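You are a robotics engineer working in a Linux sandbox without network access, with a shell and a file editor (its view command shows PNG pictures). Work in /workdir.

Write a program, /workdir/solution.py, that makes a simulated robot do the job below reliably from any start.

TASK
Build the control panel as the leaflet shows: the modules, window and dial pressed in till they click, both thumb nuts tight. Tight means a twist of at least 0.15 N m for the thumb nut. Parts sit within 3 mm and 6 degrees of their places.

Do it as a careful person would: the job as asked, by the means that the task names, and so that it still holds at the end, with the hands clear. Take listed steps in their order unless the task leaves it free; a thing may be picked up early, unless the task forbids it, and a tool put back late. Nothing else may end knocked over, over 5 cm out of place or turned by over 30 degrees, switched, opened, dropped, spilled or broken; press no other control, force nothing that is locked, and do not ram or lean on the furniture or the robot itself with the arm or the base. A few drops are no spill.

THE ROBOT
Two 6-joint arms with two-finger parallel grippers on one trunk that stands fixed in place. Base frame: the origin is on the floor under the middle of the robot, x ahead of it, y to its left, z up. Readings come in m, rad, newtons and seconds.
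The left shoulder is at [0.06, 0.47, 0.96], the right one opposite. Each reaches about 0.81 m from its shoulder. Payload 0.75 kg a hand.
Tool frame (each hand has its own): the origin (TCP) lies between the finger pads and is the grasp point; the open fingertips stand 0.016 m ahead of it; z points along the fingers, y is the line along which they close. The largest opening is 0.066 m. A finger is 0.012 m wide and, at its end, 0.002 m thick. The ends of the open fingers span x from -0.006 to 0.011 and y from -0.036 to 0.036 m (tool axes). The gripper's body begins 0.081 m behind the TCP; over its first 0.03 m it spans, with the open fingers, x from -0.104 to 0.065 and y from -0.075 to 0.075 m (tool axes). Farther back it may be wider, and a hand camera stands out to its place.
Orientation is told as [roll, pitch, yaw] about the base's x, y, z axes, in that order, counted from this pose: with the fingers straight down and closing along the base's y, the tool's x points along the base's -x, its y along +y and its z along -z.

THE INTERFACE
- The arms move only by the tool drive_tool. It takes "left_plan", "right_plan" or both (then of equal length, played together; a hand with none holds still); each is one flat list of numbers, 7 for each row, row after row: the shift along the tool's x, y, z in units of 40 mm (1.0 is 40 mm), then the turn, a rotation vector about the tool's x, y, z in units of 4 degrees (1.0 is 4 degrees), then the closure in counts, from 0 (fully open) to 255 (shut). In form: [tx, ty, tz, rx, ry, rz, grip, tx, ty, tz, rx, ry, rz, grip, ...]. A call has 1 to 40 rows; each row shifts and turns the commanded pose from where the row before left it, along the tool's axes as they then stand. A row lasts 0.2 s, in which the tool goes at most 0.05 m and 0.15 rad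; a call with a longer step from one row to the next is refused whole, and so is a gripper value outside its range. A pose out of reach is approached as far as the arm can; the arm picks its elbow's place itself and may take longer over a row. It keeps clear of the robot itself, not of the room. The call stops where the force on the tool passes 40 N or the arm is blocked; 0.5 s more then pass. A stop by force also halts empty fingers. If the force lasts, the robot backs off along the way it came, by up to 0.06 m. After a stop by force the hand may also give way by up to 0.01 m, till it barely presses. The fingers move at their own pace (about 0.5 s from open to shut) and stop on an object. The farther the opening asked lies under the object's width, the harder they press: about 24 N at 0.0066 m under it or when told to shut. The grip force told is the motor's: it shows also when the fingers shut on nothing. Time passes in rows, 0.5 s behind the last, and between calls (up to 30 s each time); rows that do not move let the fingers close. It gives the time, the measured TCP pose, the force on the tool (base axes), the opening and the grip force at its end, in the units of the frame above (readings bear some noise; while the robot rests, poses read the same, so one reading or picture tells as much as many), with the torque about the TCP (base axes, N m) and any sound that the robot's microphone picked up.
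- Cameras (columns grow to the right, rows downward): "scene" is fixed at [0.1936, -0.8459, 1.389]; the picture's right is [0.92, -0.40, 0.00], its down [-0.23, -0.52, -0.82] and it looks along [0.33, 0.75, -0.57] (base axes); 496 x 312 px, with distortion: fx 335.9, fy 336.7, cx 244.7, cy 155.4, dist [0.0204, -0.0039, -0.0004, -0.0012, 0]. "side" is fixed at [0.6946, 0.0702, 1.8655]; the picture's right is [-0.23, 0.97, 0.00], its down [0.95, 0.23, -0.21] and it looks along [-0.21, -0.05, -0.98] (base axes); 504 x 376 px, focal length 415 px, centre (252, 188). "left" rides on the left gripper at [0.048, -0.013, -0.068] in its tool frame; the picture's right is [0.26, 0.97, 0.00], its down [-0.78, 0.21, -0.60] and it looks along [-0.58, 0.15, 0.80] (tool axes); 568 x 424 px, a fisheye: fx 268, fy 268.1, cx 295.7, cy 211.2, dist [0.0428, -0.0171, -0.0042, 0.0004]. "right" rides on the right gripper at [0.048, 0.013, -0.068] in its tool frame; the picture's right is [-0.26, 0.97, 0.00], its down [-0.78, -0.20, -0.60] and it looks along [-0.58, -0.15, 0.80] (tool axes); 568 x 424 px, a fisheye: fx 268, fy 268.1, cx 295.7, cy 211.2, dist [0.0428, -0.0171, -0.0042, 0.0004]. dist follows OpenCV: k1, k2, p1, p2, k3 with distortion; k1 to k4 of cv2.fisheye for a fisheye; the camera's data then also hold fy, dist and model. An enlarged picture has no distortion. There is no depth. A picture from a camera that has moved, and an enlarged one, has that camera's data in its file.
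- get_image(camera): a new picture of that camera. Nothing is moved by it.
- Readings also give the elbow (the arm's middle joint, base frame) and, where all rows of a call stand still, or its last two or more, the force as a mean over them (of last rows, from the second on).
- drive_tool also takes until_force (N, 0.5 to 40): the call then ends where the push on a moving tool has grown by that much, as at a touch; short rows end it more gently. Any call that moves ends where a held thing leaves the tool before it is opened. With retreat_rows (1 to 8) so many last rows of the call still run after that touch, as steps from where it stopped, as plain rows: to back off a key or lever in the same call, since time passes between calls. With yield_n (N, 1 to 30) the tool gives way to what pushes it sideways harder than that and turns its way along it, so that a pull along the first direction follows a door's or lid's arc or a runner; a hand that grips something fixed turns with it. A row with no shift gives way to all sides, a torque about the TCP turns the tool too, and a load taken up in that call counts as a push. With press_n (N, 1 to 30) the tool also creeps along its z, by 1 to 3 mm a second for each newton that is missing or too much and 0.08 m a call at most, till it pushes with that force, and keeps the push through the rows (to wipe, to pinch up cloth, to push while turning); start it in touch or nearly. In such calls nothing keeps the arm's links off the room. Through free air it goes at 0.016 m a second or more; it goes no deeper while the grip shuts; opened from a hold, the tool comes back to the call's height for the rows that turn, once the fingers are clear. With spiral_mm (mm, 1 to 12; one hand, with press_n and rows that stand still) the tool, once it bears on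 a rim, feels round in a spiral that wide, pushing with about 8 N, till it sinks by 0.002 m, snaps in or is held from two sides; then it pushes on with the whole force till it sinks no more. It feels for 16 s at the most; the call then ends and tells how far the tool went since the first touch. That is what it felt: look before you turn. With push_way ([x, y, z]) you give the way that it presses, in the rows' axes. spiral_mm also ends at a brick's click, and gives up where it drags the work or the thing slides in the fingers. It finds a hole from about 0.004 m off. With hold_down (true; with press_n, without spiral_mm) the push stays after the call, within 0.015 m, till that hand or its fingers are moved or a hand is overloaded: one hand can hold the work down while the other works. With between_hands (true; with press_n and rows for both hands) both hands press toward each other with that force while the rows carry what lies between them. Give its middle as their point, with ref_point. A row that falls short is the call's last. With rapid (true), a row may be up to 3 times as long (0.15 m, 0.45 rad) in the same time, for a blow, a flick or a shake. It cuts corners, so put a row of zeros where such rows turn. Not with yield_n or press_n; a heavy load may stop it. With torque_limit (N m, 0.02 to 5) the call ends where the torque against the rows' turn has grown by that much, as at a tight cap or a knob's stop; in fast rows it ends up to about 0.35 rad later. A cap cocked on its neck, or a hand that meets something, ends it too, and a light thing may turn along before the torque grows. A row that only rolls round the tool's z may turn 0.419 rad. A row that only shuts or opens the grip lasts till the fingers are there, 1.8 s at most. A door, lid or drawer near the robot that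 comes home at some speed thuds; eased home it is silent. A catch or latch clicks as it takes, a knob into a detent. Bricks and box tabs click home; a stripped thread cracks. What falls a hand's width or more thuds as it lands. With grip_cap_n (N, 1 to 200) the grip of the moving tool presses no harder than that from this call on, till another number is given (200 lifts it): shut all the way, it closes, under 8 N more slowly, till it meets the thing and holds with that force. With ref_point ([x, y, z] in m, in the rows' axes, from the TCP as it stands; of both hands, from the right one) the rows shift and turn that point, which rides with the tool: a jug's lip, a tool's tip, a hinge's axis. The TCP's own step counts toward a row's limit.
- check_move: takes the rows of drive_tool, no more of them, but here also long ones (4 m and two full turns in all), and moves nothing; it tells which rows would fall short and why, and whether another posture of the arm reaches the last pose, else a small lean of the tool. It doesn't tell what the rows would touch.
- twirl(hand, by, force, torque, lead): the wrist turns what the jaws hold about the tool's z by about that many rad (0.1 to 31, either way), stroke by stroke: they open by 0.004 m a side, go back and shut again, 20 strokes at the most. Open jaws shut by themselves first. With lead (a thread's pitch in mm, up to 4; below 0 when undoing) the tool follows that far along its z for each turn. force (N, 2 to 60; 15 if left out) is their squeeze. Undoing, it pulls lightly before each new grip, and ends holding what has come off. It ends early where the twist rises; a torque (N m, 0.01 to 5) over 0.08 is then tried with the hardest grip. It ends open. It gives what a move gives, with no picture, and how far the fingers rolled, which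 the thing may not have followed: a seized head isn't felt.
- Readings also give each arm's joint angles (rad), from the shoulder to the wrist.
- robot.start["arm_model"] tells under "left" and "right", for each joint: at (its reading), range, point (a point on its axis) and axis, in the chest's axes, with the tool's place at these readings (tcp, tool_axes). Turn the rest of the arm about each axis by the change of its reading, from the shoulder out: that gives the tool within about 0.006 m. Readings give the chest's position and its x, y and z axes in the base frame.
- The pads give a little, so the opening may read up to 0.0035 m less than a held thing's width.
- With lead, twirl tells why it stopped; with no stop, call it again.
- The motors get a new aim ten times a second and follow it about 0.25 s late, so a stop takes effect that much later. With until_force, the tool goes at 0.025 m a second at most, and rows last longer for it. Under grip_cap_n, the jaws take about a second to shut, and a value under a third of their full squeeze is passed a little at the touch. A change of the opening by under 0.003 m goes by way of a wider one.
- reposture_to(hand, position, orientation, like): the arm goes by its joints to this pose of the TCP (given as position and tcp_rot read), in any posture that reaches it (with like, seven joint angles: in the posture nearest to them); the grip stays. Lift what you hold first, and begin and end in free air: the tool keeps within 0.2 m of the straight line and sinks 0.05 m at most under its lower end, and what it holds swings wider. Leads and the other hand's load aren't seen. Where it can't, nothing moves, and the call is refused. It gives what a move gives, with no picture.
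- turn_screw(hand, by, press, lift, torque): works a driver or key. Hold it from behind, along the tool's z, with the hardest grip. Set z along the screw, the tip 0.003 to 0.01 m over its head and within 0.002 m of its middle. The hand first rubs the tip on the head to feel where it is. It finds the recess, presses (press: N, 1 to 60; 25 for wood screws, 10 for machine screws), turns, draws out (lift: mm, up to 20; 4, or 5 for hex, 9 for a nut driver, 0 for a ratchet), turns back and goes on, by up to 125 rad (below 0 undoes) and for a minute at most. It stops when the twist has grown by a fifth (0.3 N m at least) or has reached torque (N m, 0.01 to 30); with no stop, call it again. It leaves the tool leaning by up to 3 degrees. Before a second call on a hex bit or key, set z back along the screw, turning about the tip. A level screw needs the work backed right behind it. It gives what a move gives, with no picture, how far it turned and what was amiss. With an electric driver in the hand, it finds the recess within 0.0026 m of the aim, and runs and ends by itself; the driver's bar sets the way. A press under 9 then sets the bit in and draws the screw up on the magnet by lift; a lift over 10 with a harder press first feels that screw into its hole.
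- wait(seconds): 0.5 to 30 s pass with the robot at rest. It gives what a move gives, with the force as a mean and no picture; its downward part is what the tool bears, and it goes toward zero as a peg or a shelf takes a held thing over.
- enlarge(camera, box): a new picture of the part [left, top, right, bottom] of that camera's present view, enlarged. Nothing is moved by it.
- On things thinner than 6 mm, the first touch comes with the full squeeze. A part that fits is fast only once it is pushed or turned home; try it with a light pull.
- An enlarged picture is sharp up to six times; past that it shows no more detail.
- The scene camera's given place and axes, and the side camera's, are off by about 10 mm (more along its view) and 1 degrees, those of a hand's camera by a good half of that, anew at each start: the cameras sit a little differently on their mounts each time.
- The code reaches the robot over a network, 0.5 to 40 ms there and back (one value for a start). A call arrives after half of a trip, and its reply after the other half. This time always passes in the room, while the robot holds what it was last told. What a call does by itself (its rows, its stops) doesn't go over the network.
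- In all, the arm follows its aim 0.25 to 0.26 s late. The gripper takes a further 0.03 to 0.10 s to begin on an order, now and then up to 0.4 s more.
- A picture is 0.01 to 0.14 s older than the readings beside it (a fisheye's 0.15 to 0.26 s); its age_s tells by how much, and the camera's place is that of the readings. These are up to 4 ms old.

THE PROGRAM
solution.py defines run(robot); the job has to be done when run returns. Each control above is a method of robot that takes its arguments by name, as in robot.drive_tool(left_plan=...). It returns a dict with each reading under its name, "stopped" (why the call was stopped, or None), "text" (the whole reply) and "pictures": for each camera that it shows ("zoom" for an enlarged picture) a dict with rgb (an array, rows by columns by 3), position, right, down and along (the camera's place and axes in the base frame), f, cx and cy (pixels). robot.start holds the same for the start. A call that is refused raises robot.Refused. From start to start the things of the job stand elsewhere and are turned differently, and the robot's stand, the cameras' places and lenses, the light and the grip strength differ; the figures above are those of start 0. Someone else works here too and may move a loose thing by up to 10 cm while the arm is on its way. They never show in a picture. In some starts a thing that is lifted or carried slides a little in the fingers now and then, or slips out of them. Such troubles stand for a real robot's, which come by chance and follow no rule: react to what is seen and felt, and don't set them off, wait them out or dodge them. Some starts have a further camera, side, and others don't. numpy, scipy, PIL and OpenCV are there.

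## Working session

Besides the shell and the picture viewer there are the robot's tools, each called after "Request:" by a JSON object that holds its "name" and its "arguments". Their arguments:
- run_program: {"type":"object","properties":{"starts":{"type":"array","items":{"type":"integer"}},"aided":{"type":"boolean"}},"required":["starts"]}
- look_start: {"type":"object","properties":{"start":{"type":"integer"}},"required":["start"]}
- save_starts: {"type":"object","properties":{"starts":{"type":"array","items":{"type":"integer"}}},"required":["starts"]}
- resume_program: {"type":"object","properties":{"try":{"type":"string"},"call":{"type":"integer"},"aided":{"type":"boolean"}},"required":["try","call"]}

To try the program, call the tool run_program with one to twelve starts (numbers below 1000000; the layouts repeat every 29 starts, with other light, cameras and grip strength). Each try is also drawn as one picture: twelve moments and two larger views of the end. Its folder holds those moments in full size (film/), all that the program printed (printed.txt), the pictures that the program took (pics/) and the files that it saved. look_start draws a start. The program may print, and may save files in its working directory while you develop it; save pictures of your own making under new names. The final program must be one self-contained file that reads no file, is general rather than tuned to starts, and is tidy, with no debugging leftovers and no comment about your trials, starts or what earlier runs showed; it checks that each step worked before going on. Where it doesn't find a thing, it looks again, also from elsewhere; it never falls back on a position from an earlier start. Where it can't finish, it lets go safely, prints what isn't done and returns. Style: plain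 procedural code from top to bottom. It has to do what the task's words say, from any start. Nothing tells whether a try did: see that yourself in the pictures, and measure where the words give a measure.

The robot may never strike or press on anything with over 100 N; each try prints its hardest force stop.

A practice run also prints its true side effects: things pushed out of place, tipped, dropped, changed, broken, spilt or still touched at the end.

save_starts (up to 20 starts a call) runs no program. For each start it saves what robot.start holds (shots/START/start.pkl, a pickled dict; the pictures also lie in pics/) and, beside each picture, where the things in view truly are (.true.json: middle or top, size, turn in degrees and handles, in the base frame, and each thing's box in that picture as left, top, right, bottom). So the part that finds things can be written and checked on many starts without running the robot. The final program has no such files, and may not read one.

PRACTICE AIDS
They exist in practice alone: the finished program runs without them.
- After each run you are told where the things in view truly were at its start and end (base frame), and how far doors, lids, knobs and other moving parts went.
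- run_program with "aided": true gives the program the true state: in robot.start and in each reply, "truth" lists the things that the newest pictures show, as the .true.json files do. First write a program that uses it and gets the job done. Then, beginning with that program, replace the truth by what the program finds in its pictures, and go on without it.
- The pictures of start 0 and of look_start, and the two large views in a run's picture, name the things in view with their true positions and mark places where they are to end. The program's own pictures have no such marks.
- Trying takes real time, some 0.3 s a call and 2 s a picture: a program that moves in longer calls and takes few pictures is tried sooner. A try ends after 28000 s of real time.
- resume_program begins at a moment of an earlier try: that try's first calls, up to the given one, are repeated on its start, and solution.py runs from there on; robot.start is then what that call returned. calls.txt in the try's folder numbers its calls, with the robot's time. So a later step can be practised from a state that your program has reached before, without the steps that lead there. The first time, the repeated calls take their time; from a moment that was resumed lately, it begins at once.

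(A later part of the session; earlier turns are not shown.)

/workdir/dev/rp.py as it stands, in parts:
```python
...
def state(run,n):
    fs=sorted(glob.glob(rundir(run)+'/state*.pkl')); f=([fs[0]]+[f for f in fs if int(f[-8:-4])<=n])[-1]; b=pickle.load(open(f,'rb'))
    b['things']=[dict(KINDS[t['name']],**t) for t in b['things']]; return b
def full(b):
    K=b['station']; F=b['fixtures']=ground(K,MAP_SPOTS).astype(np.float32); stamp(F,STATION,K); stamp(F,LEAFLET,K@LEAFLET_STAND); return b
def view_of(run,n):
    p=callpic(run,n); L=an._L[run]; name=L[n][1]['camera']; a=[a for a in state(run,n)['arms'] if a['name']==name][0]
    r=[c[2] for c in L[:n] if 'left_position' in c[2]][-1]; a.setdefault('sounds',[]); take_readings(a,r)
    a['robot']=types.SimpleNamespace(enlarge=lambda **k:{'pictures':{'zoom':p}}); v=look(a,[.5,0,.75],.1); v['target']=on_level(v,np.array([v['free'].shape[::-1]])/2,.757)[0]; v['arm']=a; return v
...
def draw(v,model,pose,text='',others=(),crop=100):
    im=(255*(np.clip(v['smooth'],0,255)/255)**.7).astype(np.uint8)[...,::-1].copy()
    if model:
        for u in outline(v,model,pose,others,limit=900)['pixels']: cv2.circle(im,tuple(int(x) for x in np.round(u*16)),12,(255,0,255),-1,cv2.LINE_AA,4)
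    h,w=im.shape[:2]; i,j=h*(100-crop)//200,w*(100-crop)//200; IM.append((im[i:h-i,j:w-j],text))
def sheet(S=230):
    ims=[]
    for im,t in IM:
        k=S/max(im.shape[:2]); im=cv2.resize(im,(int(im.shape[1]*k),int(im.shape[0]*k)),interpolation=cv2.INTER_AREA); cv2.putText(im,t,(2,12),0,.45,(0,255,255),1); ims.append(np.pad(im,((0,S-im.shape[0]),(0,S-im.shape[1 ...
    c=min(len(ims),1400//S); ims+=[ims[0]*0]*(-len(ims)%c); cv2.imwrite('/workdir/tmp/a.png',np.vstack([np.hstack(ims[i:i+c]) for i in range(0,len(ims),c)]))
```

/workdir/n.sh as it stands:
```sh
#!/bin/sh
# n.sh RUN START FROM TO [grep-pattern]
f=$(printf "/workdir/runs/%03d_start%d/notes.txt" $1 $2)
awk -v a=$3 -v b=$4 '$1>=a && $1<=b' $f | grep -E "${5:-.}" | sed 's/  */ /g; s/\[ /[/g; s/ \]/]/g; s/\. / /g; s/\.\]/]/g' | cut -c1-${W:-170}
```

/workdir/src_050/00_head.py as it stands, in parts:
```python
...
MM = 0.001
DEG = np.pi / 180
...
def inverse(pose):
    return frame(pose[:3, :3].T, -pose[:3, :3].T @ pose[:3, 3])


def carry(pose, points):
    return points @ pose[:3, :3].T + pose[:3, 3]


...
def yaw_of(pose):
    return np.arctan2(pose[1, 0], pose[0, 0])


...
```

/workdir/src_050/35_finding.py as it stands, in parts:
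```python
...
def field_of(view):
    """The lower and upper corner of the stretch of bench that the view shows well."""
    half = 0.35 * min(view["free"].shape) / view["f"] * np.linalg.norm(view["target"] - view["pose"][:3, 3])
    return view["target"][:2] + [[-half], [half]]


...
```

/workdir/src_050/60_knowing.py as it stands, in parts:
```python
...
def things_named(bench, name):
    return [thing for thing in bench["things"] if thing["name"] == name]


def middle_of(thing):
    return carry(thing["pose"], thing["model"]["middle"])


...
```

```bash
cd /workdir; W=170 ./n.sh 50 337 0 150 | grep -i "nut\|dial\|window" ; echo; W=170 ./n.sh 50 337 730 800;echo;  W=170 ./n.sh 50 337 940 1200; ls runs/050_start337
```

```text
76 search dial 2.66 [452 -394.6 759.4]
76 search thumb nut 2.77 [381 -534.2 746.4]
76 search thumb nut 2.77 [508.2 -514.1 747.2]

732 examine fascia right 0.85 [-0.9 0.6 -0.2] tilt 0.21 foot 20.27
732 seated? [1.2 -1.2 0.8 0.1 -0.2 -0.1]
732 DONE fascia []
732 STEP 15 thumb nut 0 call 732 t=969 cpu=101
732 slide panel left 0.06 -0.14 [-5.2 8.9 0] [-3.1 8.9 0 -0 0 0.9]
736 panel 0.98 [0.4 1.2 0.1 0 -0.2 -0.1]
737 approach [-0.4 -0.9 0.2] -0.24 [-3 -14 1 -4 -7 -5]
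738 gap 4.90 6.00
749 panel 0.98 [-1.3 0.1 0.7 -0.1 -0 -0.7]
749 slid panel [-28.4 -16.5 0] [13.3 23.2 0.1 -0 -0.1 -3.8]
752 astray [3.8 -27.9 0 -0 0 -0]
755 examine thumb nut right 0.85 [-0.5 0.6 1.1] tilt 0.53 foot -7.95
755 plan right 4.46 lean 20.01 width 22.00 stretch 413.80
758 hover 0.85 [0.6 -0.4 0.3 -1 0.4 0]
759 approach [-1.9 -0.4 -1.4] -0.25 [6 -5 -17 -2 5 6]
760 approach [-0.3 -0.4 0.5] 0.14 [6 -6 -17 -4 8 5]
761 gap 20.40 22.00
763 hold 0.85 [0.2 -0.1 -0.8 0.1 -0.3 0.1]
763 seat cost 1000.00 detour 3.57
766 hold 0.92 [-0.2 -0 -0 0.1 -0.3 0]
768 set down [2.4 2.2 -0.5 0.6 -0.6 -0.1]
771 STEP 15 thumb nut 1 call 771 t=1028 cpu=103
774 examine thumb nut right 0.89 [0.2 -0.6 -0.5] tilt 0.20 foot -0.84
774 plan left 0.01 lean 0.20 width 22.00 stretch 569.93
778 hover 0.82 [-0.3 1 0.1 0.3 0.2 -0]
779 approach [-0.3 -0.5 1.1] 0.02 [-3 -13 -3 -0 -1 -2]
780 gap 20.60 22.00
782 hold 0.84 [-0.7 0 -1.2 0.1 -0 -0]
782 seat cost 0.00 detour 2.55
785 hold 0.84 [0 -0 0 0.1 0.1 -0]
786 panel 0.99 [0 -0 0.4 -0.1 -0.1 0]
787 approach [1.1 0 -0.4] -0.02 [3 -9 -6 1 -4 1]
788 approach [1.1 -0.2 2.5] -0.02 [3 -13 -6 -3 -5 2]
790 approach [-0.5 0.3 -1.5] -0.13 [-5 -13 3 2 -7 -6]
791 down 0 [0.2 -0.1 2.4]
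792 down 0 [-0.6 1 -1.6]
793 down 0 [-0.8 1 -2.8]
794 down 0 [-0.6 1 -4.6]
795 down 0 [-0.2 0.7 -5.3]
796 down 0 [-0.3 0.5 -7.5]
796 try thumb nut 0 0 lean 0 -7.52 []
799 STEP 15 thumb nut 2 call 799 t=1063 cpu=104

940 approach [0.2 1.3 -1.8] -0.01 [-7 -8 -4 2 0 -6]
941 approach [0.2 0.8 -0] -0.02 [-6 -10 -1 -4 -1 -4]
943 turn 2.68 [-0.1 0.1 -0.9] 0.23 20.90 71
944 turn 2.61 [-0.3 0.4 -1.1] 0.29 20.90 72
945 turn 2.54 [-0.6 0.7 -1.1] 0.24 20.50 73
946 turn 2.47 [-0.5 0.8 -1.5] 0.24 20.60 74
947 turn 2.40 [-0.9 0.9 -2] 0.20 20.20 75
948 turn 2.33 [-0.8 0.7 -2.3] 0.32 20.10 76
951 DONE thumb nut []
951 STEP 16 thumb nut 0 call 951 t=1242 cpu=107
955 examine thumb nut right 0.80 [0.1 0.1 1.7] tilt 0.17 foot -8.06
955 plan right 0.07 lean 0.17 width 22.00 stretch 330.26
958 hover 0.03 [0.9 0.7 -0 0.6 0.1 0]
958 TROUBLE the thumb nut isn't where it was
959 STEP 16 thumb nut 1 call 959 t=1255 cpu=107
962 examine thumb nut right 0.09 [11.8 6.4 5.5] tilt 93.67 foot -6.00
965 examine thumb nut right 0.01 [11.3 2.7 2.2] tilt 1.36 foot -6.00
968 examine thumb nut right 0.00 [0 0 0] tilt 0.17 foot -8.06
971 examine thumb nut right 0.08 [-1.1 13.2 -1.3] tilt 95.30 foot -13.00
1070 astray [2.4 -30.4 1.1 0 -0.4 0.1]
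1075 astray [2.3 -41.5 -2.4 -0.1 -0.1 -0.1]
1081 search dial 2.78 [451.3 -395.4 758.5]
1081 search window 2.47 [590 -420.7 754]
1081 search thumb nut 1.49 [428.4 84.2 790.5]
1085 examine thumb nut left 0.60 [6.6 12 4.8] tilt 92.01 foot 35.86
1088 examine thumb nut left 0.57 [-1 1.1 0.6] tilt 111.12 foot 30.06
1091 examine thumb nut left 0.41 [8.1 8.4 -6.7] tilt 88.24 foot 24.55
1094 examine thumb nut left 0.70 [-5.6 1.2 -9.3] tilt 113.75 foot 20.05
1136 astray [2.2 -16.3 1.2 -0.2 -0.3 -0.1]
1141 astray [0.8 -18.7 -2.6 0.1 0.1 0]
1147 search dial 2.68 [450.9 -395.1 757.5]
1147 search window 2.37 [590 -420.6 753.8]
1147 GIVE UP Traceback (most recent call last):
calls.txt
film
film.png
log.pkl
notes.txt
pics
printed.txt
shown.pkl
solution.py
state0082.pkl
state0119.pkl
state0122.pkl
state0153.pkl
state0172.pkl
state0200.pkl
state0231.pkl
state0255.pkl
state0280.pkl
state0297.pkl
state0320.pkl
state0351.pkl
state0355.pkl
state0374.pkl
state0405.pkl
state0409.pkl
state0430.pkl
state0455.pkl
state0459.pkl
state0479.pkl
state0515.pkl
state0519.pkl
state0539.pkl
state0569.pkl
state0573.pkl
state0593.pkl
state0620.pkl
state0624.pkl
state0653.pkl
state0675.pkl
state0695.pkl
state0729.pkl
state0732.pkl
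state0771.pkl
state0799.pkl
state0951.pkl
state0959.pkl
v0079.jpg
v0085.jpg
v0090.jpg
v0093.jpg
v0098.jpg
v0103.jpg
v0122.jpg
v0126.jpg
v0129.jpg
v0136.jpg
v0139.jpg
v0140.jpg
v0156.jpg
v0159.jpg
v0164.jpg
v0167.jpg
v0175.jpg
v0179.jpg
v0183.jpg
v0186.jpg
v0187.jpg
v0204.jpg
v0207.jpg
v0214.jpg
v0217.jpg
v0218.jpg
v0234.jpg
v0238.jpg
v0242.jpg
v0245.jpg
v0246.jpg
v0259.jpg
v0262.jpg
v0267.jpg
v0270.jpg
v0271.jpg
v0283.jpg
v0284.jpg
v0287.jpg
v0300.jpg
v0303.jpg
v0307.jpg
v0310.jpg
v0311.jpg
v0323.jpg
v0326.jpg
v0330.jpg
v0333.jpg
v0334.jpg
v0354.jpg
v0355.jpg
v0358.jpg
v0361.jpg
v0366.jpg
v0369.jpg
v0377.jpg
v0381.jpg
v0385.jpg
v0388.jpg
v0389.jpg
v0408.jpg
v0409.jpg
v0413.jpg
v0416.jpg
v0421.jpg
v0424.jpg
v0433.jpg
v0437.jpg
v0441.jpg
v0444.jpg
v0445.jpg
v0458.jpg
v0459.jpg
v0463.jpg
v0466.jpg
v0471.jpg
v0474.jpg
v0482.jpg
v0486.jpg
v0491.jpg
v0494.jpg
v0495.jpg
v0518.jpg
v0519.jpg
v0523.jpg
v0526.jpg
v0531.jpg
v0534.jpg
v0542.jpg
v0546.jpg
v0550.jpg
v0553.jpg
v0554.jpg
v0572.jpg
v0573.jpg
v0577.jpg
v0580.jpg
v0585.jpg
v0588.jpg
v0596.jpg
v0600.jpg
v0604.jpg
v0607.jpg
v0608.jpg
v0623.jpg
v0624.jpg
v0628.jpg
v0631.jpg
v0637.jpg
v0640.jpg
v0641.jpg
v0656.jpg
v0657.jpg
v0660.jpg
v0679.jpg
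v0682.jpg
v0686.jpg
v0689.jpg
v0698.jpg
v0703.jpg
v0706.jpg
v0711.jpg
v0714.jpg
v0732.jpg
v0736.jpg
v0749.jpg
v0755.jpg
v0758.jpg
v0763.jpg
v0766.jpg
v0774.jpg
v0778.jpg
v0782.jpg
v0785.jpg
v0786.jpg
v0802.jpg
v0803.jpg
v0806.jpg
v0820.jpg
v0835.jpg
v0850.jpg
v0868.jpg
v0886.jpg
v0900.jpg
v0935.jpg
v0955.jpg
v0958.jpg
v0962.jpg
v0965.jpg
v0968.jpg
v0971.jpg
v1085.jpg
v1088.jpg
v1091.jpg
v1094.jpg
```

View /workdir/runs/050_start337/film.png

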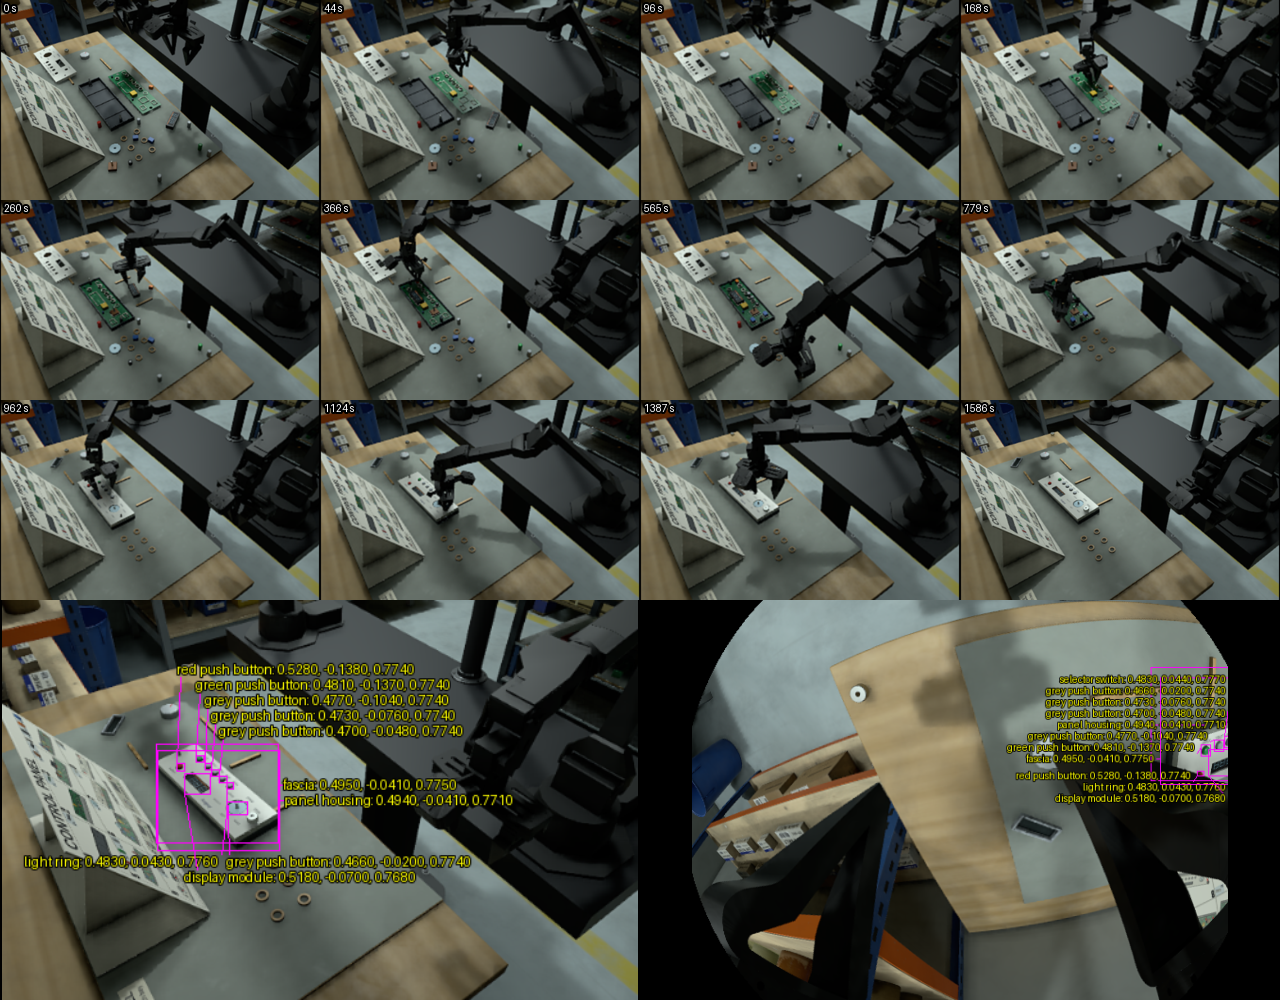

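```bash
cd /workdir; cat src/60_knowing.py
```

```text
# ---------------------------------------------------------------- keeping track of the things

def new_thing(name, pose=None):
    return dict(KINDS[name], name=name, pose=pose, seat=None, handled=False, upended=False, failed=[])


def things_named(bench, name):
    return [thing for thing in bench["things"] if thing["name"] == name]


def middle_of(thing):
    return carry(thing["pose"], thing["model"]["middle"])


def is_near(thing, point, distance):
    return thing["pose"] is not None and np.linalg.norm(middle_of(thing) - point) < distance


def is_large(thing):
    return thing["model"]["radius"] > 0.1


def neighbours(bench, thing, pose):
    """The things that may hide some of the thing at that pose."""
    return [(other["model"], other["pose"]) for other in bench["things"]
            if other is not thing and other["pose"] is not None
            and np.linalg.norm(other["pose"][:3, 3] - pose[:3, 3]) < thing["model"]["radius"] + other["model"]["radius"] + 0.04]


def nearest_arm(bench, point):
    return min(bench["arms"], key=lambda arm: np.linalg.norm(point - arm["shoulder"])
               + 0.3 * np.linalg.norm(point - tool_pose(arm)[:3, 3]))


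def travel(bench, arm, pose):
    """Takes the tool and its load over all obstacles to the pose, or as near above it as there is room."""
    for other in bench["arms"]:
        if other is not arm and not other["waiting"]:
            park(other)
    hold, start = bench["hold"], tool_pose(arm)
    points = np.vstack([hand_points(gap) for gap in (arm["gap"], FULL_GAP * (1 - arm["grip"] / 255))])
    if hold:
        points = np.vstack([points, carry(inverse(hold["grip"]), hold["thing"]["model"]["skin"])])
    heights = widened(height_map(bench, [hold["thing"]] if hold else []), 15)
    heights = np.maximum(heights, bench["station"][2, 3] + 0.022)

    def least_height(tool):
        spots = carry(tool, points)
        return tool[2, 3] + (heights[cells(spots)] - spots[:, 2]).max()

    top = max(least_height(tool) for tool in between(arm, start, pose, 0.4)) + 0.018
    over = [shifted(tool, max(top - tool[2, 3], 0) * Z) for tool in (start, pose)]
    get_in_step(arm)
    move(arm, *over, pose, rest=2)
    if np.linalg.norm(difference(pose, tool_pose(arm))[:3]) > 8 * MM:
        note(" astray", difference(pose, tool_pose(arm)) / U)
        get_in_step(arm)
        move(arm, pose, rest=2)
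    if hold:
        hold["thing"]["pose"] = tool_pose(arm) @ inverse(hold["grip"])


def look_at(bench, arm, target, distance, margin, twist=0.0, lean=-5.0, roll=0.0):
    """Takes an open hand's camera to about that distance from the target, and looks."""
    heights = widened(height_map(bench), 15)
    for distance in distance + np.arange(0, 0.1, 0.01):
        pose = viewpoint(arm, target, distance, twist, lean, roll, 17)
        points = carry(pose, hand_points(FULL_GAP))
        if (points[:, 2] > heights[cells(points)] + 0.012).all():
            break
    set_gap(arm, FULL_GAP)
    travel(bench, arm, pose)
    return look(arm, target, margin)


def survey(bench, shift=0.0, twist=0.0, rows=(-0.13, 0.04)):
    """Pictures of the bench from above, apart from where the leaflet stands."""
    targets = [carry(bench["station"], np.array([x, y, 0]))
               for x in np.arange(-0.45, 0.5, 0.18) + shift for y in rows if y < 0.1 or abs(x) > 0.2]
    views = []
    for arm in bench["arms"][::-1]:
        for target in sorted((t for t in targets if t[1] * arm["shoulder"][1] > 0), key=lambda t: abs(t[1])):
            x, y, _ = target - arm["shoulder"]
            views.append(look_at(bench, arm, target, 0.29, 0.16, twist - np.arctan2(y, x) / DEG))
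    return views


def is_taken(bench, thing, pose):
    """Whether something else is known to be where the thing is guessed to be."""
    middle = carry(pose, thing["model"]["middle"])
    x, y, _ = carry(inverse(bench["station"]), middle)
    behind = middle + 0.018 * bench["station"][:3, 1]
    if abs(x) > 0.57 or y > 0.23 or bench["fixtures"][cells(behind)] > bench["station"][2, 3] + 0.012:
        return True
    if any(np.hypot(*(body["section"][0][:2] - [x, y])) < 11 * MM for body in STATION["solids"]):
        return True
    if any(name == thing["name"] and np.linalg.norm((spot - middle)[:2]) < 0.01 for name, spot in bench["mistakes"]):
        return True
    # A large thing may cover small ones, and a thing that has been handled may have fallen on a large one.
    others = [other for other in bench["things"] if not (thing["handled"] if is_large(other) else is_large(thing))]
    return any((np.abs(carry(inverse(other["pose"]), middle) - other["model"]["middle"]) < other["model"]["size"] / 2
                + 0.02 * np.abs(other["pose"][2, :3])).all() for other in others if other["pose"] is not None)


def is_over(base, point, margin):
    return (np.abs(carry(inverse(base["pose"]), point)) < base["model"]["size"] / 2 + margin)[:2].all()


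def search(bench, views, things, base=None):
    """Gives the things the most convincing poses that the views show for them, on the bench or on top of the base.

    Where two kinds claim one place, the one that has less to fall back on gets it.
    """
    options, floor = [], bench["station"].copy()
    if base:
        floor[2, 3] = base["pose"][2, 3] + base["model"]["solids"][0]["top"]
    for thing in things:
        thing["pose"] = None
    for name in dict.fromkeys(thing["name"] for thing in things):
        alike, guesses, found = [thing for thing in things if thing["name"] == name], [], []
        thing = max(alike, key=lambda thing: thing["handled"])
        for score, pose in scan([views] if is_large(thing) else [[view] for view in views], thing, floor):
            known = any(np.linalg.norm(difference(pose, other)[:3]) < 8 * MM for _, other in guesses)
            if (len(guesses) < len(alike) + 7 and not known and not is_taken(bench, thing, pose)
                    and (is_over(base, pose[:3, 3], 0) if base else is_on_table(views, floor, pose))):
                guesses.append((score, pose))
        for score, guess in guesses[:1 if is_large(thing) else None]:
            support, pose = (1, guess) if is_large(thing) else identify(views, thing, guess, neighbours(bench, thing, guess))
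            if score + support > 1.45:
                found.append((score + support, pose))
        found.sort(key=lambda option: -option[0])
        middles = np.array([carry(pose, thing["model"]["middle"]) for _, pose in found])
        scores = [score for k, (score, _) in enumerate(found) if (np.linalg.norm(middles[:k] - middles[k], axis=1) > 0.014).all()]
        spare = (scores[len(alike):] + [1.45])[0]
        options += [(score + 0.5 * max(score - spare, 0) + 0.6 * (thing["model"]["radius"] > 0.02), score, alike, pose)
                    for score, pose in found]
    for _, score, alike, pose in sorted(options, key=lambda option: -option[0]):
        thing = next((thing for thing in alike if thing["pose"] is None and not is_taken(bench, thing, pose)), None)
        if thing:
            thing["pose"] = pose
            note(" search", thing["name"], score, middle_of(thing) / MM)


def take_stock(arms, board):
    """Finds the station round the board, and the things on it."""
    station = frame(turn(-Z * np.pi / 2), board[:3, 3] + [0.137, 0, -0.009])
    bench = {"arms": arms, "station": station, "hold": None, "mistakes": [], "sounds": [], "lane": [],
             "fixtures": np.full(MAP_SPOTS.shape[:2], station[2, 3], np.float32),
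             "things": [new_thing("housing"), new_thing("circuit board", board)] + [new_thing(s[0]) for s in STEPS[1:]]}
    for arm in arms:
        arm["rack"], arm["sounds"] = station @ RACK_CORNER, bench["sounds"]
    views = survey(bench)
    station = bench["station"] = scan([views], KINDS["station"], station, np.arange(-110, -70, 0.5) * DEG)[0][1]
    bench["fixtures"] = ground(station, MAP_SPOTS).astype(np.float32)
    stamp(bench["fixtures"], STATION, station)
    stamp(bench["fixtures"], LEAFLET, station @ LEAFLET_STAND)
    x, y = np.mgrid[-0.44:0.44:0.01, -0.21:0.1:0.01].reshape(2, -1)
    mat = carry(station, np.c_[x, y, 0 * x][np.abs(x) > 0.16])
    for arm in arms:
        arm["rack"] = station @ RACK_CORNER
        seen = [(view, pixels_of(view, mat)) for view in views if view["white"] is arm["white"]]
        colours = np.log(np.vstack([sample(v["smooth"], p[None])[0, in_sight(v, p)] for v, p in seen]) + 6)
        arm["white"][:] = np.median(colours - colours[:, 1:2], 0) + np.percentile(colours[:, 1], 70)
        note("arm", arm["errors"][:6] / DEG, arm["errors"][6:] / U, np.exp(arm["white"]))
    for name in ("housing", "fascia"):
        search(bench, views, things_named(bench, name))
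    search(bench, views, [thing for thing in bench["things"] if not is_large(thing)])
    return bench


def close_guesses(thing, pose, thorough):
    """The poses to try for a thing that lies about where the pose is."""
    model = thing["model"]
    if is_large(thing):
        tilts = (0, -3, 3, -6, 6, -10, 10)[:7 if thorough else 3]
        return [nudged(pose, np.r_[rise * MM * Z, pose[:3, :3] @ [2 * a, b, yaw] * DEG])
                for rise in (0, 7, -7) for a in tilts for b in tilts for yaw in (0, -1.5, 1.5)]
    spot, foot = carry(pose, model["middle"]), carry(pose, model["skin"])[:, 2].min()
    return [pose] + [resting(model, rotation, spot, foot) for rotation in orientations(thing, 15 if thorough else 90)]


def tipped(thing, pose, angle):
    """The pose turned end over end by so many degrees. A block turns about its nearly square face."""
    return reoriented(thing["model"], pose, pose[:3, :3] @ turn(angle * DEG * (X if thing["model"] is RELAY else Y)))


def tidied(thing, pose):
    """Of the poses that look alike, the one with its top where it is thought to be, and if it is round, with its y level."""
    step = 90 if thing["name"] in BLOCKS else 180 if thing["reversible"] else 360
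    top = thing["pose"][:3, 2] + (0 if thing["upended"] else 2) * Z
    pose = max((tipped(thing, pose, angle) for angle in range(0, 360, step)), key=lambda pose: pose[:3, 2] @ top)
    if len(thing["alike"]) >= 24:
        pose = pose @ frame(turn(Z * np.arctan2(pose[2, 1], pose[2, 0])))
    return pose


def with_dot(view, pose):
    """The buzzer's pose, and whether its light dot shows."""
    ring = rim((np.array([0, 0, 1, 1]), True), 0.4)[0]
    spots = (np.array([0.6, 3.6])[:, None, None] * ring + 15 * Z) * MM
    dot, face = np.median(np.log(sample(view["smooth"], pixels_of(view, carry(pose, spots))).mean(2) + 6), axis=1)
    note(" dot", dot - face)
    return pose, dot - face > 0.15


def with_top(view, model, pose):
    """The dial's or buzzer's pose with its top at the end that is marked, and whether an end shows at all."""
    facing = unit(view["pose"][:3, 3] - pose[:3, 3]) @ pose[:3, 2]
    near, far = [pose, reoriented(model, pose, pose[:3, :3] @ turn(np.pi * X))][::1 if facing > 0 else -1]
    near, marked = with_mark(view, near) if model is DIAL else with_dot(view, near)
    return near if marked else far, abs(facing) > 0.3


def grounded(bench, view, thing, pose):
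    """The pose slid along the line of sight so that the thing neither floats nor sinks into the bench."""
    skin = carry(pose, thing["model"]["skin"])
    floating = (skin[:, 2] - widened(height_map(bench, [thing]), 6)[cells(skin)]).min() - 3 * MM
    sunk = ground(bench["station"], skin + 0.01 * unit(skin - pose[:3, 3])).min() - skin[:, 2].min() - 4 * MM
    sight = view["pose"][:3, 3] - pose[:3, 3]
    return shifted(pose, sight / sight[2] * (max(sunk, 0) - max(floating, 0)))


def examine(bench, thing):
    """Looks closely at where the thing should be, if need be from several sides. Tells whether it is there."""
    arm, pose, model, earlier = nearest_arm(bench, middle_of(thing)), thing["pose"], thing["model"], []
    for count, *angles in ((10, 0, 0, 0), (130, 70, 12, 9), (130, -70, 12, -9), (130, 0, 22, 0)):
        view = look_at(bench, arm, carry(pose, model["middle"]), 0.14 + 0.7 * model["radius"], model["radius"] + 0.022, *angles)
        others = neighbours(bench, thing, pose)
        score, found = recognise(view, thing, close_guesses(thing, pose, False), 12, others)
        if score < 0.75:
            other = recognise(view, thing, close_guesses(thing, pose, True), 15, others, count=count // (1 + 5 * is_large(thing)))
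            score, found = other if other[0] > score + 0.06 else (score, found)
        found, top_known = with_top(view, model, found) if model is BUZZER or model is DIAL else (found, True)
        found = tidied(thing, found if is_large(thing) else grounded(bench, view, thing, found))
        middle, axis = carry(found, model["middle"]), found[:3, 2]
        note(" examine", thing["name"], arm["name"], score, (middle - middle_of(thing)) / MM,
             "tilt", np.arccos(found[2, 2]) / DEG, "foot", (carry(found, model["skin"])[:, 2].min() - bench["station"][2, 3]) / MM)
        show(view, model, found, others, score)
        agreed = any(np.linalg.norm(middle - place) < 5 * MM and axis @ way > 0.98 for place, way in earlier)
        if score > 0.72 and axis[2] > 0.98 or score > (0.72 if is_large(thing) else 0.55) and agreed and top_known:
            thing["pose"] = found
            return True
        if score > 0.55:
            earlier += [(middle, axis), (middle, -axis)][:1 + (thing["reversible"] or not top_known)]
            pose = found
    return False


def spot_in(bench, views, thing, rivals):
    """Examines the likeliest places in the views, on the bare bench and on the large parts. Tells whether the thing is at one.

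    The rivals are sought anew with it, in case one of them has been mistaken for another.
    """
    large = [other for other in bench["things"] if is_large(other) and not is_large(thing) and other["pose"] is not None]
    bases = [other for other in large if other["seat"] is None or other is panel_top(bench)]
    views = [blanked(view, [(LEAFLET, bench["station"] @ LEAFLET_STAND)]) for view in views]
    bare = [blanked(view, [(other["model"], other["pose"]) for other in large]) for view in views]
    bench["mistakes"] = []
    for base in [None, *bases] * 2:
        known = [(other, other["pose"]) for other in rivals]
        search(bench, views if base else bare, [*rivals, thing], base)
        for other, pose in known:
            if other["pose"] is None and pose is not None and not is_taken(bench, other, pose):
                other["pose"] = pose
        rivals = []
        if thing["pose"] is not None:
            if examine(bench, thing):
                return True
            bench["mistakes"].append((thing["name"], middle_of(thing)))
    return False


def find(bench, thing):
    """Makes sure of the thing's pose: looks where it was, then round there, then over the whole bench."""
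    last = None if thing["pose"] is None else middle_of(thing)
    if last is not None and examine(bench, thing):
        return
    for attempt in range(last is None, 4):
        if attempt:
            views = survey(bench, (-0.045, 0.045, 0)[attempt - 1], (-30, 30, 90)[attempt - 1], (-0.15, 0.02, 0.19))
        else:
            last[2] = bench["station"][2, 3]
            views = [look_at(bench, nearest_arm(bench, last), last, 0.27, 0.16, twist) for twist in (-45, 45)]
        rivals = [other for other in bench["things"] if other is not thing and other["seat"] is None and not is_large(other)]
        if spot_in(bench, views, thing, rivals if attempt > 1 and not is_large(thing) else []):
            return
    thing["pose"] = None
    raise LookupError(f"the {thing['name']} isn't found")


def place_panel(bench, pose):
    """Moves the housing and all that is fitted to it."""
    for thing in bench["things"]:
        if thing["seat"] is not None:
            thing["pose"] = pose @ thing["seat"]


def panel_top(bench):
    """The uppermost large part of the panel."""
    return [thing for thing in bench["things"] if thing["seat"] is not None and is_large(thing)][-1]


def levelled(bench, pose, seat):
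    """The pose of a large part, set level and to the height that its seat has while the housing stands on the mat."""
    return frame(turn(Z * yaw_of(pose)), [*pose[:2, 3], bench["station"][2, 3] + seat[2, 3]])


def sight_panel(bench, view):
    """Brings the panel's pose up to date from a view. Tells whether the view shows it."""
    top = panel_top(bench)
    others, level = neighbours(bench, top, top["pose"]), levelled(bench, top["pose"], top["seat"])
    for shift, angle, needed in ((7, 1.5, 0.75), (24, 9, 0.55)):
        found = seek(view, top["model"], level, shift, angle, others, 0.3)
        if top["model"] is HOUSING:
            # The bare housing's edges are too dark and too much alike to show its height.
            guesses = (level, levelled(bench, found["pose"], top["seat"]))
            fits = [fit(view, HOUSING, guess, spread([3, 3, 0.1], [0.3, 0.3, 1]), others) for guess in guesses]
            found = fits[int(fits[1]["share"] > fits[0]["share"] + 0.04)]
        note(" panel", found["share"], difference(found["pose"], level) / U)
        doubt = np.linalg.inv(found["information"] + np.linalg.inv(spread(10, [0.3, 0.3, 1])))
        standing = found["pose"][2, 2] > 0.999 and abs(found["pose"][2, 3] - level[2, 3]) < 6 * MM
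        if found["share"] > needed and np.trace(doubt[:3, :3]) < (1.5 * MM) ** 2 and standing:
            place_panel(bench, found["pose"] @ inverse(top["seat"]))
            show(view, top["model"], found["pose"], others, found["share"])
            return True
    show(view, top["model"], found["pose"], others, found["share"])
    return False


def find_panel(bench):
    """Looks at the panel from above, and seeks it if it has been moved."""
    top, last = panel_top(bench), bench["things"][0]["pose"]
    for twist in (0, 60, -60):
        view = look_at(bench, nearest_arm(bench, middle_of(top)), middle_of(top), 0.26, 0.2, twist)
        if sight_panel(bench, view):
            return
        yaws = yaw_of(last) + np.arange(-60, 60, 1.5) * DEG
        for _, pose in scan([[view]], top, shifted(bench["station"], top["seat"][2, 3] * Z), yaws)[:4]:
            place_panel(bench, pose @ inverse(top["seat"]))
            if sight_panel(bench, view):
                return
        place_panel(bench, last)
    raise RuntimeError("the panel isn't where it was")


def find_front(bench):
    """Turns the housing's frame so that its front is the long wall with the light label."""
    housing = bench["things"][0]
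    find(bench, housing)
    if housing["pose"][0, 1] < 0:
        housing["pose"] = housing["pose"] @ frame(turn(np.pi * Z))
    x, z = np.mgrid[-60:61:2, 6:15:2] * MM
    wall = carry(housing["pose"], np.dstack([x, 0 * x - 51 * MM, z]))
    view = look_at(bench, nearest_arm(bench, wall[30, 2]), wall[30, 2], 0.2, 0.08, lean=25)
    light = np.log(sample(view["smooth"], pixels_of(view, wall)).mean(2) + 6)
    contrast = np.median(light[np.abs(x) < 0.024]) - np.median(light[np.abs(x) > 0.032])
    note(" label", contrast)
    housing["seat"] = np.eye(4)
    if contrast < 0.2:
        housing["pose"] = housing["pose"] @ frame(turn(np.pi * Z))
```

```bash
cd /workdir; cat src/35_finding.py
```

```text
# ---------------------------------------------------------------- finding things

# How much wider a colour's bounds are under the hand.
IN_SHADOW = np.array([[-0.12, 0.08], [-0.16, 0.08], [-2.5, 0.5]])
WOOD = np.array([[0.1, 0.6], [-1.2, -0.12], [-2.5, 1.2]])


def ground(station, spots):
    """The height of the mat, or of the table beside it."""
    x, y = np.moveaxis((spots[..., :2] - station[:2, 3]) @ station[:2, :2], -1, 0)
    low = STATION["corners"][0]
    return station[2, 3] + low[2] * ((np.abs(x) > -low[0]) | (y < low[1]))


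def pixels_of(view, points):
    return project(view, carry(inverse(view["pose"]), points))


def blanked(view, shapes):
    """The view without what these models cover, each at its pose."""
    free = view["free"].astype(np.uint8)
    for model, pose in shapes:
        low, high = model["corners"].min(0) - 4 * MM, model["corners"].max(0) + 4 * MM
        seen = carry(inverse(view["pose"]) @ pose, low + (high - low) * np.mgrid[:1:20j, :1:20j, :1:2j].reshape(3, -1).T)
        pixels = project(view, seen[seen[:, 2] > 0.03]).astype(np.int32)
        if len(pixels):
            cv2.fillConvexPoly(free, cv2.convexHull(pixels), 0)
    return dict(view, free=free > 0, maps={})


def has_colour(view, colours, bounds):
    """How well the colours lie within the bounds, from 0 to 1."""
    red, green, blue = np.moveaxis(np.log(colours + 6) - view["white"], -1, 0)
    shades = np.stack([red - green, blue - green, green], -1)
    outside = np.maximum(bounds[:, 0] - shades, shades - bounds[:, 1]) / [0.03, 0.03, 0.3]
    return np.clip(0.5 - outside.max(-1), 0, 1)


def upward(axis):
    """The least turn that brings the axis upright."""
    about = np.cross(axis, Z) + 1e-9 * X
    return turn(about / np.linalg.norm(about) * np.arccos(np.clip(axis[2], -1, 1)))


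def resting(model, rotation, spot, height):
    """The pose of a model so turned, with its middle over the spot and its lowest point at the height."""
    return frame(rotation, [*(spot[:2] - rotation[:2] @ model["middle"]), height - (model["skin"] @ rotation[2]).min()])


def level_maps(views, bounds, spots, heights):
    """The edges' doubled directions and the colour's match, as the views show them at these heights."""
    total, count = np.zeros((*heights.shape, 3), np.float32), np.full(heights.shape, 1e-6, np.float32)
    for view in views:
        pixels = pixels_of(view, np.dstack([spots, heights]))
        image = cv2.GaussianBlur(sample(view["smooth"], pixels), (0, 0), 0.5)
        seen = in_sight(view, pixels.reshape(-1, 2)).reshape(heights.shape)
        total += np.dstack([directions(image, view["noise"]), has_colour(view, image, bounds)]) * seen[..., None]
        count += seen
    return total / count[..., None]


def field_of(view):
    """The lower and upper corner of the stretch of bench that the view shows well."""
    half = 0.35 * min(view["free"].shape) / view["f"] * np.linalg.norm(view["target"] - view["pose"][:3, 3])
    return view["target"][:2] + [[-half], [half]]


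def template(model, pose, cell):
    """The model seen from above: the height of its outline, the outline's places and directions, and its patch."""
    half = int(model["radius"] / cell) + 5
    line = outline({"pose": frame(np.diag([1, -1, -1]), 5 * Z), "f": 5 / cell, "centre": 0}, model, pose, clip=False)
    weights = even_weights(line) if pose[2, 2] < 0.5 else line["weight"] / line["weight"].sum()
    wanted = (line["normals"] @ [1, -1j]) ** 2 * weights
    window = np.dstack(np.meshgrid(*[np.arange(-half, half + 1) * cell] * 2))
    inside = np.isfinite(top_heights(model, pose, window.reshape(-1, 2))).reshape(window.shape[:2])
    border = ndimage.binary_dilation(inside, iterations=4) & ~inside
    patch = (0.4 * inside / inside.sum() - 0.15 * border / border.sum()).astype(np.float32)
    return np.median(carry(pose, line["points"])[:, 2]), line["pixels"] @ [1, -1j], wanted, patch


def kernels(places, wanted, patch, yaw):
    """A template turned by the yaw, as one kernel for each of the level maps."""
    half, turned, edges = len(patch) // 2, np.round(places * np.exp(1j * yaw)), np.zeros(patch.shape, np.complex64)
    np.add.at(edges, (half + turned.imag.astype(int), half + turned.real.astype(int)), wanted * np.exp(2j * yaw))
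    turning = cv2.getRotationMatrix2D((half, half), -yaw / DEG, 1)
    return edges.real.copy(), edges.imag.copy(), cv2.warpAffine(patch, turning, patch.shape)


def scan(groups, kind, station, yaws=None):
    """The poses at which the kind's outline and colour best match a group of views, the best first."""
    model, found = kind["model"], []
    cell, foot = np.clip(model["radius"] / 18, MM, 2 * MM), model["corners"][0, 2]
    for up in kind["ups"]:
        folds = kind["folds"] if up[2] else 1 if model is SELECTOR else 2
        turns = np.arange(0, 2 * np.pi / folds, 2.5 * cell / model["radius"]) if folds else np.zeros(1)
        turns = turns if yaws is None else yaws
        level, *pattern = template(model, resting(model, upward(up), np.zeros(2), foot), cell)
        for views in groups:
            corners = np.vstack([field_of(view) for view in views])
            spots = np.dstack(np.meshgrid(*[np.arange(*ends, cell) for ends in zip(corners.min(0), corners.max(0))]))
            floor = ground(station, spots)
            maps = cv2.split(level_maps(views, kind["colour"], spots, cv2.blur(floor, (31, 31)) + level))
            if cv2.blur(maps[2], (7, 7)).max() < 0.4:
                continue
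            best, best_yaw = np.full(floor.shape, -1, np.float32), np.zeros(floor.shape)
            for yaw in turns:
                score = sum(cv2.filter2D(m, -1, k, borderType=cv2.BORDER_CONSTANT) for m, k in zip(maps, kernels(*pattern, yaw)))
                best_yaw[score > best] = yaw
                best = np.maximum(best, score)
            for i, j in np.argwhere((best == cv2.dilate(best, np.ones((11, 11)))) & (best > 0.35)):
                pose = resting(model, turn(Z * best_yaw[i, j]) @ upward(up), spots[i, j], floor[i, j] + foot)
                found.append((best[i, j] + 0.15 * up[2] - 0.1, pose))
    return sorted(found, key=lambda f: -f[0])


def colour_share(view, kind, pose, leeway=0.0):
    """How much of the thing's side that faces the camera has its colour."""
    model = kind["model"]
    eye = carry(inverse(pose), view["pose"][:3, 3])
    ways = unit(model["middle"] + 0.7 * (model["skin"] - model["middle"]) - eye)
    lengths = first_hit(model, np.broadcast_to(eye, ways.shape), ways)
    pixels = pixels_of(view, carry(pose, eye + ways[np.isfinite(lengths)]))
    pixels = pixels[in_sight(view, pixels)]
    return has_colour(view, sample(view["smooth"], pixels[None]), kind["colour"] + leeway).mean() if len(pixels) else 0.0


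def is_on_table(views, station, pose):
    """Whether the pose lies over the mat, or in front of it with the table's wood to both sides."""
    x, y, _ = carry(inverse(station), pose[:3, 3])
    spots = carry(station, np.linspace([x - 0.09, y, 0], [x + 0.09, y, 0], 30) - [0, 0.006, 0.009])
    return y > -0.228 or any(
        has_colour(view, sample(view["smooth"], pixels[None]), WOOD)[0] @ in_sight(view, pixels) > 8
        for view, pixels in ((view, pixels_of(view, spots)) for view in views))


def has_stripe(view, pose):
    """Whether an orange stripe runs along the top of a display at that pose."""
    x, y = np.mgrid[-30:31:5, -13:14]
    spots = carry(pose, np.dstack([x, y, 0 * x + 18]) * MM)
    red, _, blue = np.median(np.log(sample(view["smooth"], pixels_of(view, spots)) + 6), axis=0).T
    return pose[2, 2] > 0.7 and np.max(red - blue) > np.median(red - blue) + 0.2


def identify(views, kind, guess, others):
    """Fits a guess in all views that show it. Gives how convincing it is, and its pose."""
    model = kind["model"]
    middle = carry(guess, model["middle"][None])
    results = []
    for view in views:
        if in_sight(view, pixels_of(view, middle))[0]:
            pose = slide(view, model, guess, 0.005 * view["f"] / np.linalg.norm(middle - view["pose"][:3, 3]), 1, others)[1]
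            found = fit(view, model, pose, spread(2, 8), others, 8)
            if found["share"]:
                stripe = model is DISPLAY and has_stripe(view, found["pose"])
                results.append((found["even share"] + 0.6 * (colour_share(view, kind, found["pose"]) + stripe), found["pose"]))
    if not results:
        return 0.0, guess
    return np.mean([score for score, _ in results]), max(results, key=lambda r: r[0])[1]


def orientations(kind, step):
    """The ways in which a thing can lie, with its tilt in steps of so many degrees."""
    folds = kind["folds"]
    for tilt in np.arange(0, 91 if kind["reversible"] or len(kind["ups"]) == 1 else 181, step) * DEG:
        on_end = abs(np.sin(tilt)) < 0.01
        sides = [0] if on_end or not folds else np.arange(0, 359 / folds, step / np.sin(tilt)) * DEG
        yaws = np.arange(0, 359 / (folds or 359) if on_end else 359, 6 if kind["model"]["radius"] > 0.03 else 10) * DEG
        for side in sides:
            for yaw in yaws:
                yield turn(Z * yaw) @ turn(-Y * tilt) @ turn(-Z * side)


def reoriented(model, pose, rotation):
    """The pose with another rotation and the same middle."""
    return frame(rotation, carry(pose, model["middle"]) - rotation @ model["middle"])


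def likeliness(kind, pose):
    """A little for standing upright, and much against standing on its head, or on its edge if it is flat.

    The nut's outline tells by itself which way up it is.
    """
    upness = abs(pose[2, 2]) if kind["reversible"] or kind["model"] is NUT else pose[2, 2]
    return 0.02 * upness - 0.15 * (upness < (0.6 if len(kind["ups"]) == 1 and not kind["reversible"] else -0.8))


def with_mark(view, pose):
    """The dial's pose turned so that its y runs along the red mark, and whether that shows."""
    spots = np.mgrid[-20:20:0.3, -20:20:0.3, 20.2:21].reshape(3, -1).T
    spots = spots[np.linalg.norm(spots[:, :2], axis=1) < 19]
    red, green, _ = np.log(sample(view["smooth"], pixels_of(view, carry(pose, spots[None] * MM)))[0] + 20).T
    redness = red - green - np.median(red - green)
    if redness.max() < 0.25:
        return pose, False
    weights = np.clip(redness / redness.max(), 0.35, 0.55) - 0.35
    way = np.linalg.eigh(np.cov(spots[:, :2].T, aweights=weights, ddof=0))[1][:, 1]
    x, y = way * np.sign(weights @ spots[:, :2] @ way)
    note(" mark", redness.max(), np.arctan2(-x, y) / DEG)
    return pose @ frame(turn(Z * np.arctan2(-x, y))), True


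def buried_share(model, pose, others):
    """How much of the model's core would lie within the other things or under them."""
    core = carry(pose, model["middle"] + 0.6 * (model["skin"] - model["middle"]))
    tops = np.max([0 * core[:, 2], *(top_heights(*other, core[:, :2]) for other in others)], axis=0)
    return np.mean(tops > core[:, 2] + 3 * MM)


def recognise(view, kind, guesses, shift, others=(), doubt=spread(4, 8), count=10):
    """The best of the guesses, each free to be shift mm off. The first, and so many promising ones, are fitted.

    Gives how convincing it is, and its pose.
    """
    model = kind["model"]
    scale = view["f"] / np.linalg.norm(carry(guesses[0], model["middle"]) - view["pose"][:3, 3])
    shrink = int(np.clip(min(model["radius"], 0.025) * scale / 18, 2, 8))
    slid = [slide(view, model, guess, shift * MM * scale, shrink, others) for guess in guesses]
    best = sorted(slid, key=lambda s: -s[0] - likeliness(kind, s[1]))[:count]
    doubt, results = doubt / (1 + (0.4 * MM * scale) ** 2), []
    for pose, favour in [(guesses[0], 0.02), (slid[0][1], 0.02)] + [(pose, 0) for _, pose in best]:
        found = fit(view, model, pose, doubt, others, 3 * shrink + 4)
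        found = fit(view, model, found["pose"], doubt, others, 8)
        score = found["share"] * min(1.0, 0.5 + 2.5 * colour_share(view, kind, found["pose"], IN_SHADOW))
        score *= 1 - buried_share(model, found["pose"], others)
        results.append((score + favour + likeliness(kind, found["pose"]), score, found["pose"]))
    _, score, pose = max(results, key=lambda r: r[0])
    return score + min(0, likeliness(kind, pose)), with_mark(view, pose)[0] if model is DIAL else pose
```

```bash
cd /workdir; cat dev/rp.py | head -70; sed -n '968,1150p' runs/050_start337/calls.txt | grep -n "enlarge\|get_image" | cut -c1-110 | head -70
```

```text
# replay helpers: from rp import * ; view(run,n), state(run,n), draw(), sheet()
import sys; sys.path.insert(0,'/workdir/dev')
import an,glob,pickle,types
from an import callpic,rundir,load
globals().update(an.lib()); U=np.repeat([MM,DEG],3); np.set_printoptions(precision=1,suppress=True,linewidth=200)
G=fit.__globals__; G['note']=lambda *a:None; G['show']=lambda *a:None; G['U']=U
def state(run,n):
    fs=sorted(glob.glob(rundir(run)+'/state*.pkl')); f=([fs[0]]+[f for f in fs if int(f[-8:-4])<=n])[-1]; b=pickle.load(open(f,'rb'))
    b['things']=[dict(KINDS[t['name']],**t) for t in b['things']]; return b
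def full(b):
    K=b['station']; F=b['fixtures']=ground(K,MAP_SPOTS).astype(np.float32); stamp(F,STATION,K); stamp(F,LEAFLET,K@LEAFLET_STAND); return b
def view_of(run,n):
    p=callpic(run,n); L=an._L[run]; name=L[n][1]['camera']; a=[a for a in state(run,n)['arms'] if a['name']==name][0]
    r=[c[2] for c in L[:n] if 'left_position' in c[2]][-1]; a.setdefault('sounds',[]); take_readings(a,r)
    a['robot']=types.SimpleNamespace(enlarge=lambda **k:{'pictures':{'zoom':p}}); v=look(a,[.5,0,.75],.1); v['target']=on_level(v,np.array([v['free'].shape[::-1]])/2,.757)[0]; v['arm']=a; return v
def shown(run):
    o={}
    with open(rundir(run)+'/shown.pkl','rb') as f:
        while True:
            try: n,k,p,ot,s=pickle.load(f); o[n]=(k,p,[(KINDS[a]['model'],b) for a,b in ot],s)
            except EOFError: return o
IM=[]
def draw(v,model,pose,text='',others=(),crop=100):
    im=(255*(np.clip(v['smooth'],0,255)/255)**.7).astype(np.uint8)[...,::-1].copy()
    if model:
        for u in outline(v,model,pose,others,limit=900)['pixels']: cv2.circle(im,tuple(int(x) for x in np.round(u*16)),12,(255,0,255),-1,cv2.LINE_AA,4)
    h,w=im.shape[:2]; i,j=h*(100-crop)//200,w*(100-crop)//200; IM.append((im[i:h-i,j:w-j],text))
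def sheet(S=230):
    ims=[]
    for im,t in IM:
        k=S/max(im.shape[:2]); im=cv2.resize(im,(int(im.shape[1]*k),int(im.shape[0]*k)),interpolation=cv2.INTER_AREA); cv2.putText(im,t,(2,12),0,.45,(0,255,255),1); ims.append(np.pad(im,((0,S-im.shape[0]),(0,S-im.shape[1]),(0,0))))
    c=min(len(ims),1400//S); ims+=[ims[0]*0]*(-len(ims)%c); cv2.imwrite('/workdir/tmp/a.png',np.vstack([np.hstack(ims[i:i+c]) for i in range(0,len(ims),c)]))
1:968 1272.8 s enlarge
4:971 1279.2 s enlarge
7:974 1285.2 s enlarge
10:977 1290.1 s enlarge
14:981 1299.0 s enlarge
17:984 1302.1 s enlarge
20:987 1305.6 s enlarge
23:990 1308.9 s enlarge
26:993 1311.8 s enlarge
29:996 1315.9 s enlarge
32:999 1319.2 s enlarge
35:1002 1322.1 s enlarge
39:1006 1328.9 s enlarge
42:1009 1332.0 s enlarge
45:1012 1336.1 s enlarge
48:1015 1339.2 s enlarge
51:1018 1342.2 s enlarge
54:1021 1346.3 s enlarge
57:1024 1349.2 s enlarge
60:1027 1352.4 s enlarge
64:1031 1377.1 s enlarge
67:1034 1380.2 s enlarge
70:1037 1383.5 s enlarge
73:1040 1386.6 s enlarge
76:1043 1389.5 s enlarge
79:1046 1393.4 s enlarge
82:1049 1396.7 s enlarge
85:1052 1399.5 s enlarge
89:1056 1406.0 s enlarge
92:1059 1409.1 s enlarge
95:1062 1413.2 s enlarge
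98:1065 1416.0 s enlarge
101:1068 1419.3 s enlarge
106:1073 1425.3 s enlarge
111:1078 1430.3 s enlarge
114:1081 1433.6 s enlarge
118:1085 1453.1 s enlarge
121:1088 1459.5 s enlarge
124:1091 1470.6 s enlarge
127:1094 1479.6 s enlarge
130:1097 1500.7 s enlarge
133:1100 1503.8 s enlarge
136:1103 1507.0 s enlarge
139:1106 1510.1 s enlarge
142:1109 1513.0 s enlarge
145:1112 1516.9 s enlarge
148:1115 1520.2 s enlarge
151:1118 1523.1 s enlarge
155:1122 1531.7 s enlarge
158:1125 1534.8 s enlarge
161:1128 1538.9 s enlarge
164:1131 1542.0 s enlarge
167:1134 1545.3 s enlarge
172:1139 1551.3 s enlarge
177:1144 1556.1 s enlarge
180:1147 1559.4 s enlarge
```

```bash
cd /workdir; cat > tmp/q1.py <<'E'
import sys; sys.path.insert(0,'/workdir/dev')
from rp import *
run=(50,337); b=full(state(run,959)); K=b['station']; print(K[:3,3]/MM, yaw_of(K)/DEG)
nut=things_named(b,'thumb nut'); print([ (carry(inverse(K),middle_of(t))/MM) for t in nut])
for n in (974,977,993,996,999,1002,1046,1049,1052,1112,1115,1118):
    v=view_of(run,n); draw(v,None,None,str(n)); print(n, carry(inverse(K),v['target'])/MM, (field_of(v)[1]-field_of(v)[0])/MM/2)
sheet(230)
E
python3 tmp/q1.py
```

```text
[520.2 -23.5 748.2] -88.5
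[array([ 506.7, -152.5,   -0. ]), array([-117.8,  -37.5,   41.2])]
974 [ 484.  -159.5    8.8] [135.7 135.7]
977 [ 512.8 -173.     8.8] [136.4 136.4]
993 [-330.3  159.8    8.8] [131.3 131.3]
996 [-511.7 -176.5    8.8] [136.5 136.5]
999 [-510.1   -6.4    8.8] [136.3 136.3]
1002 [-509.8  158.6    8.8] [132.1 132.1]
1046 [-390.1 -177.3    8.8] [136.5 136.5]
1049 [-390.6   -4.8    8.8] [136.6 136.6]
1052 [-390.   161.5    8.8] [132.7 132.7]
1112 [-417.3 -150.4    8.8] [135.4 135.4]
1115 [-418.4   20.1    8.8] [135.3 135.3]
1118 [-418.2  186.7    8.8] [135.6 135.6]
```

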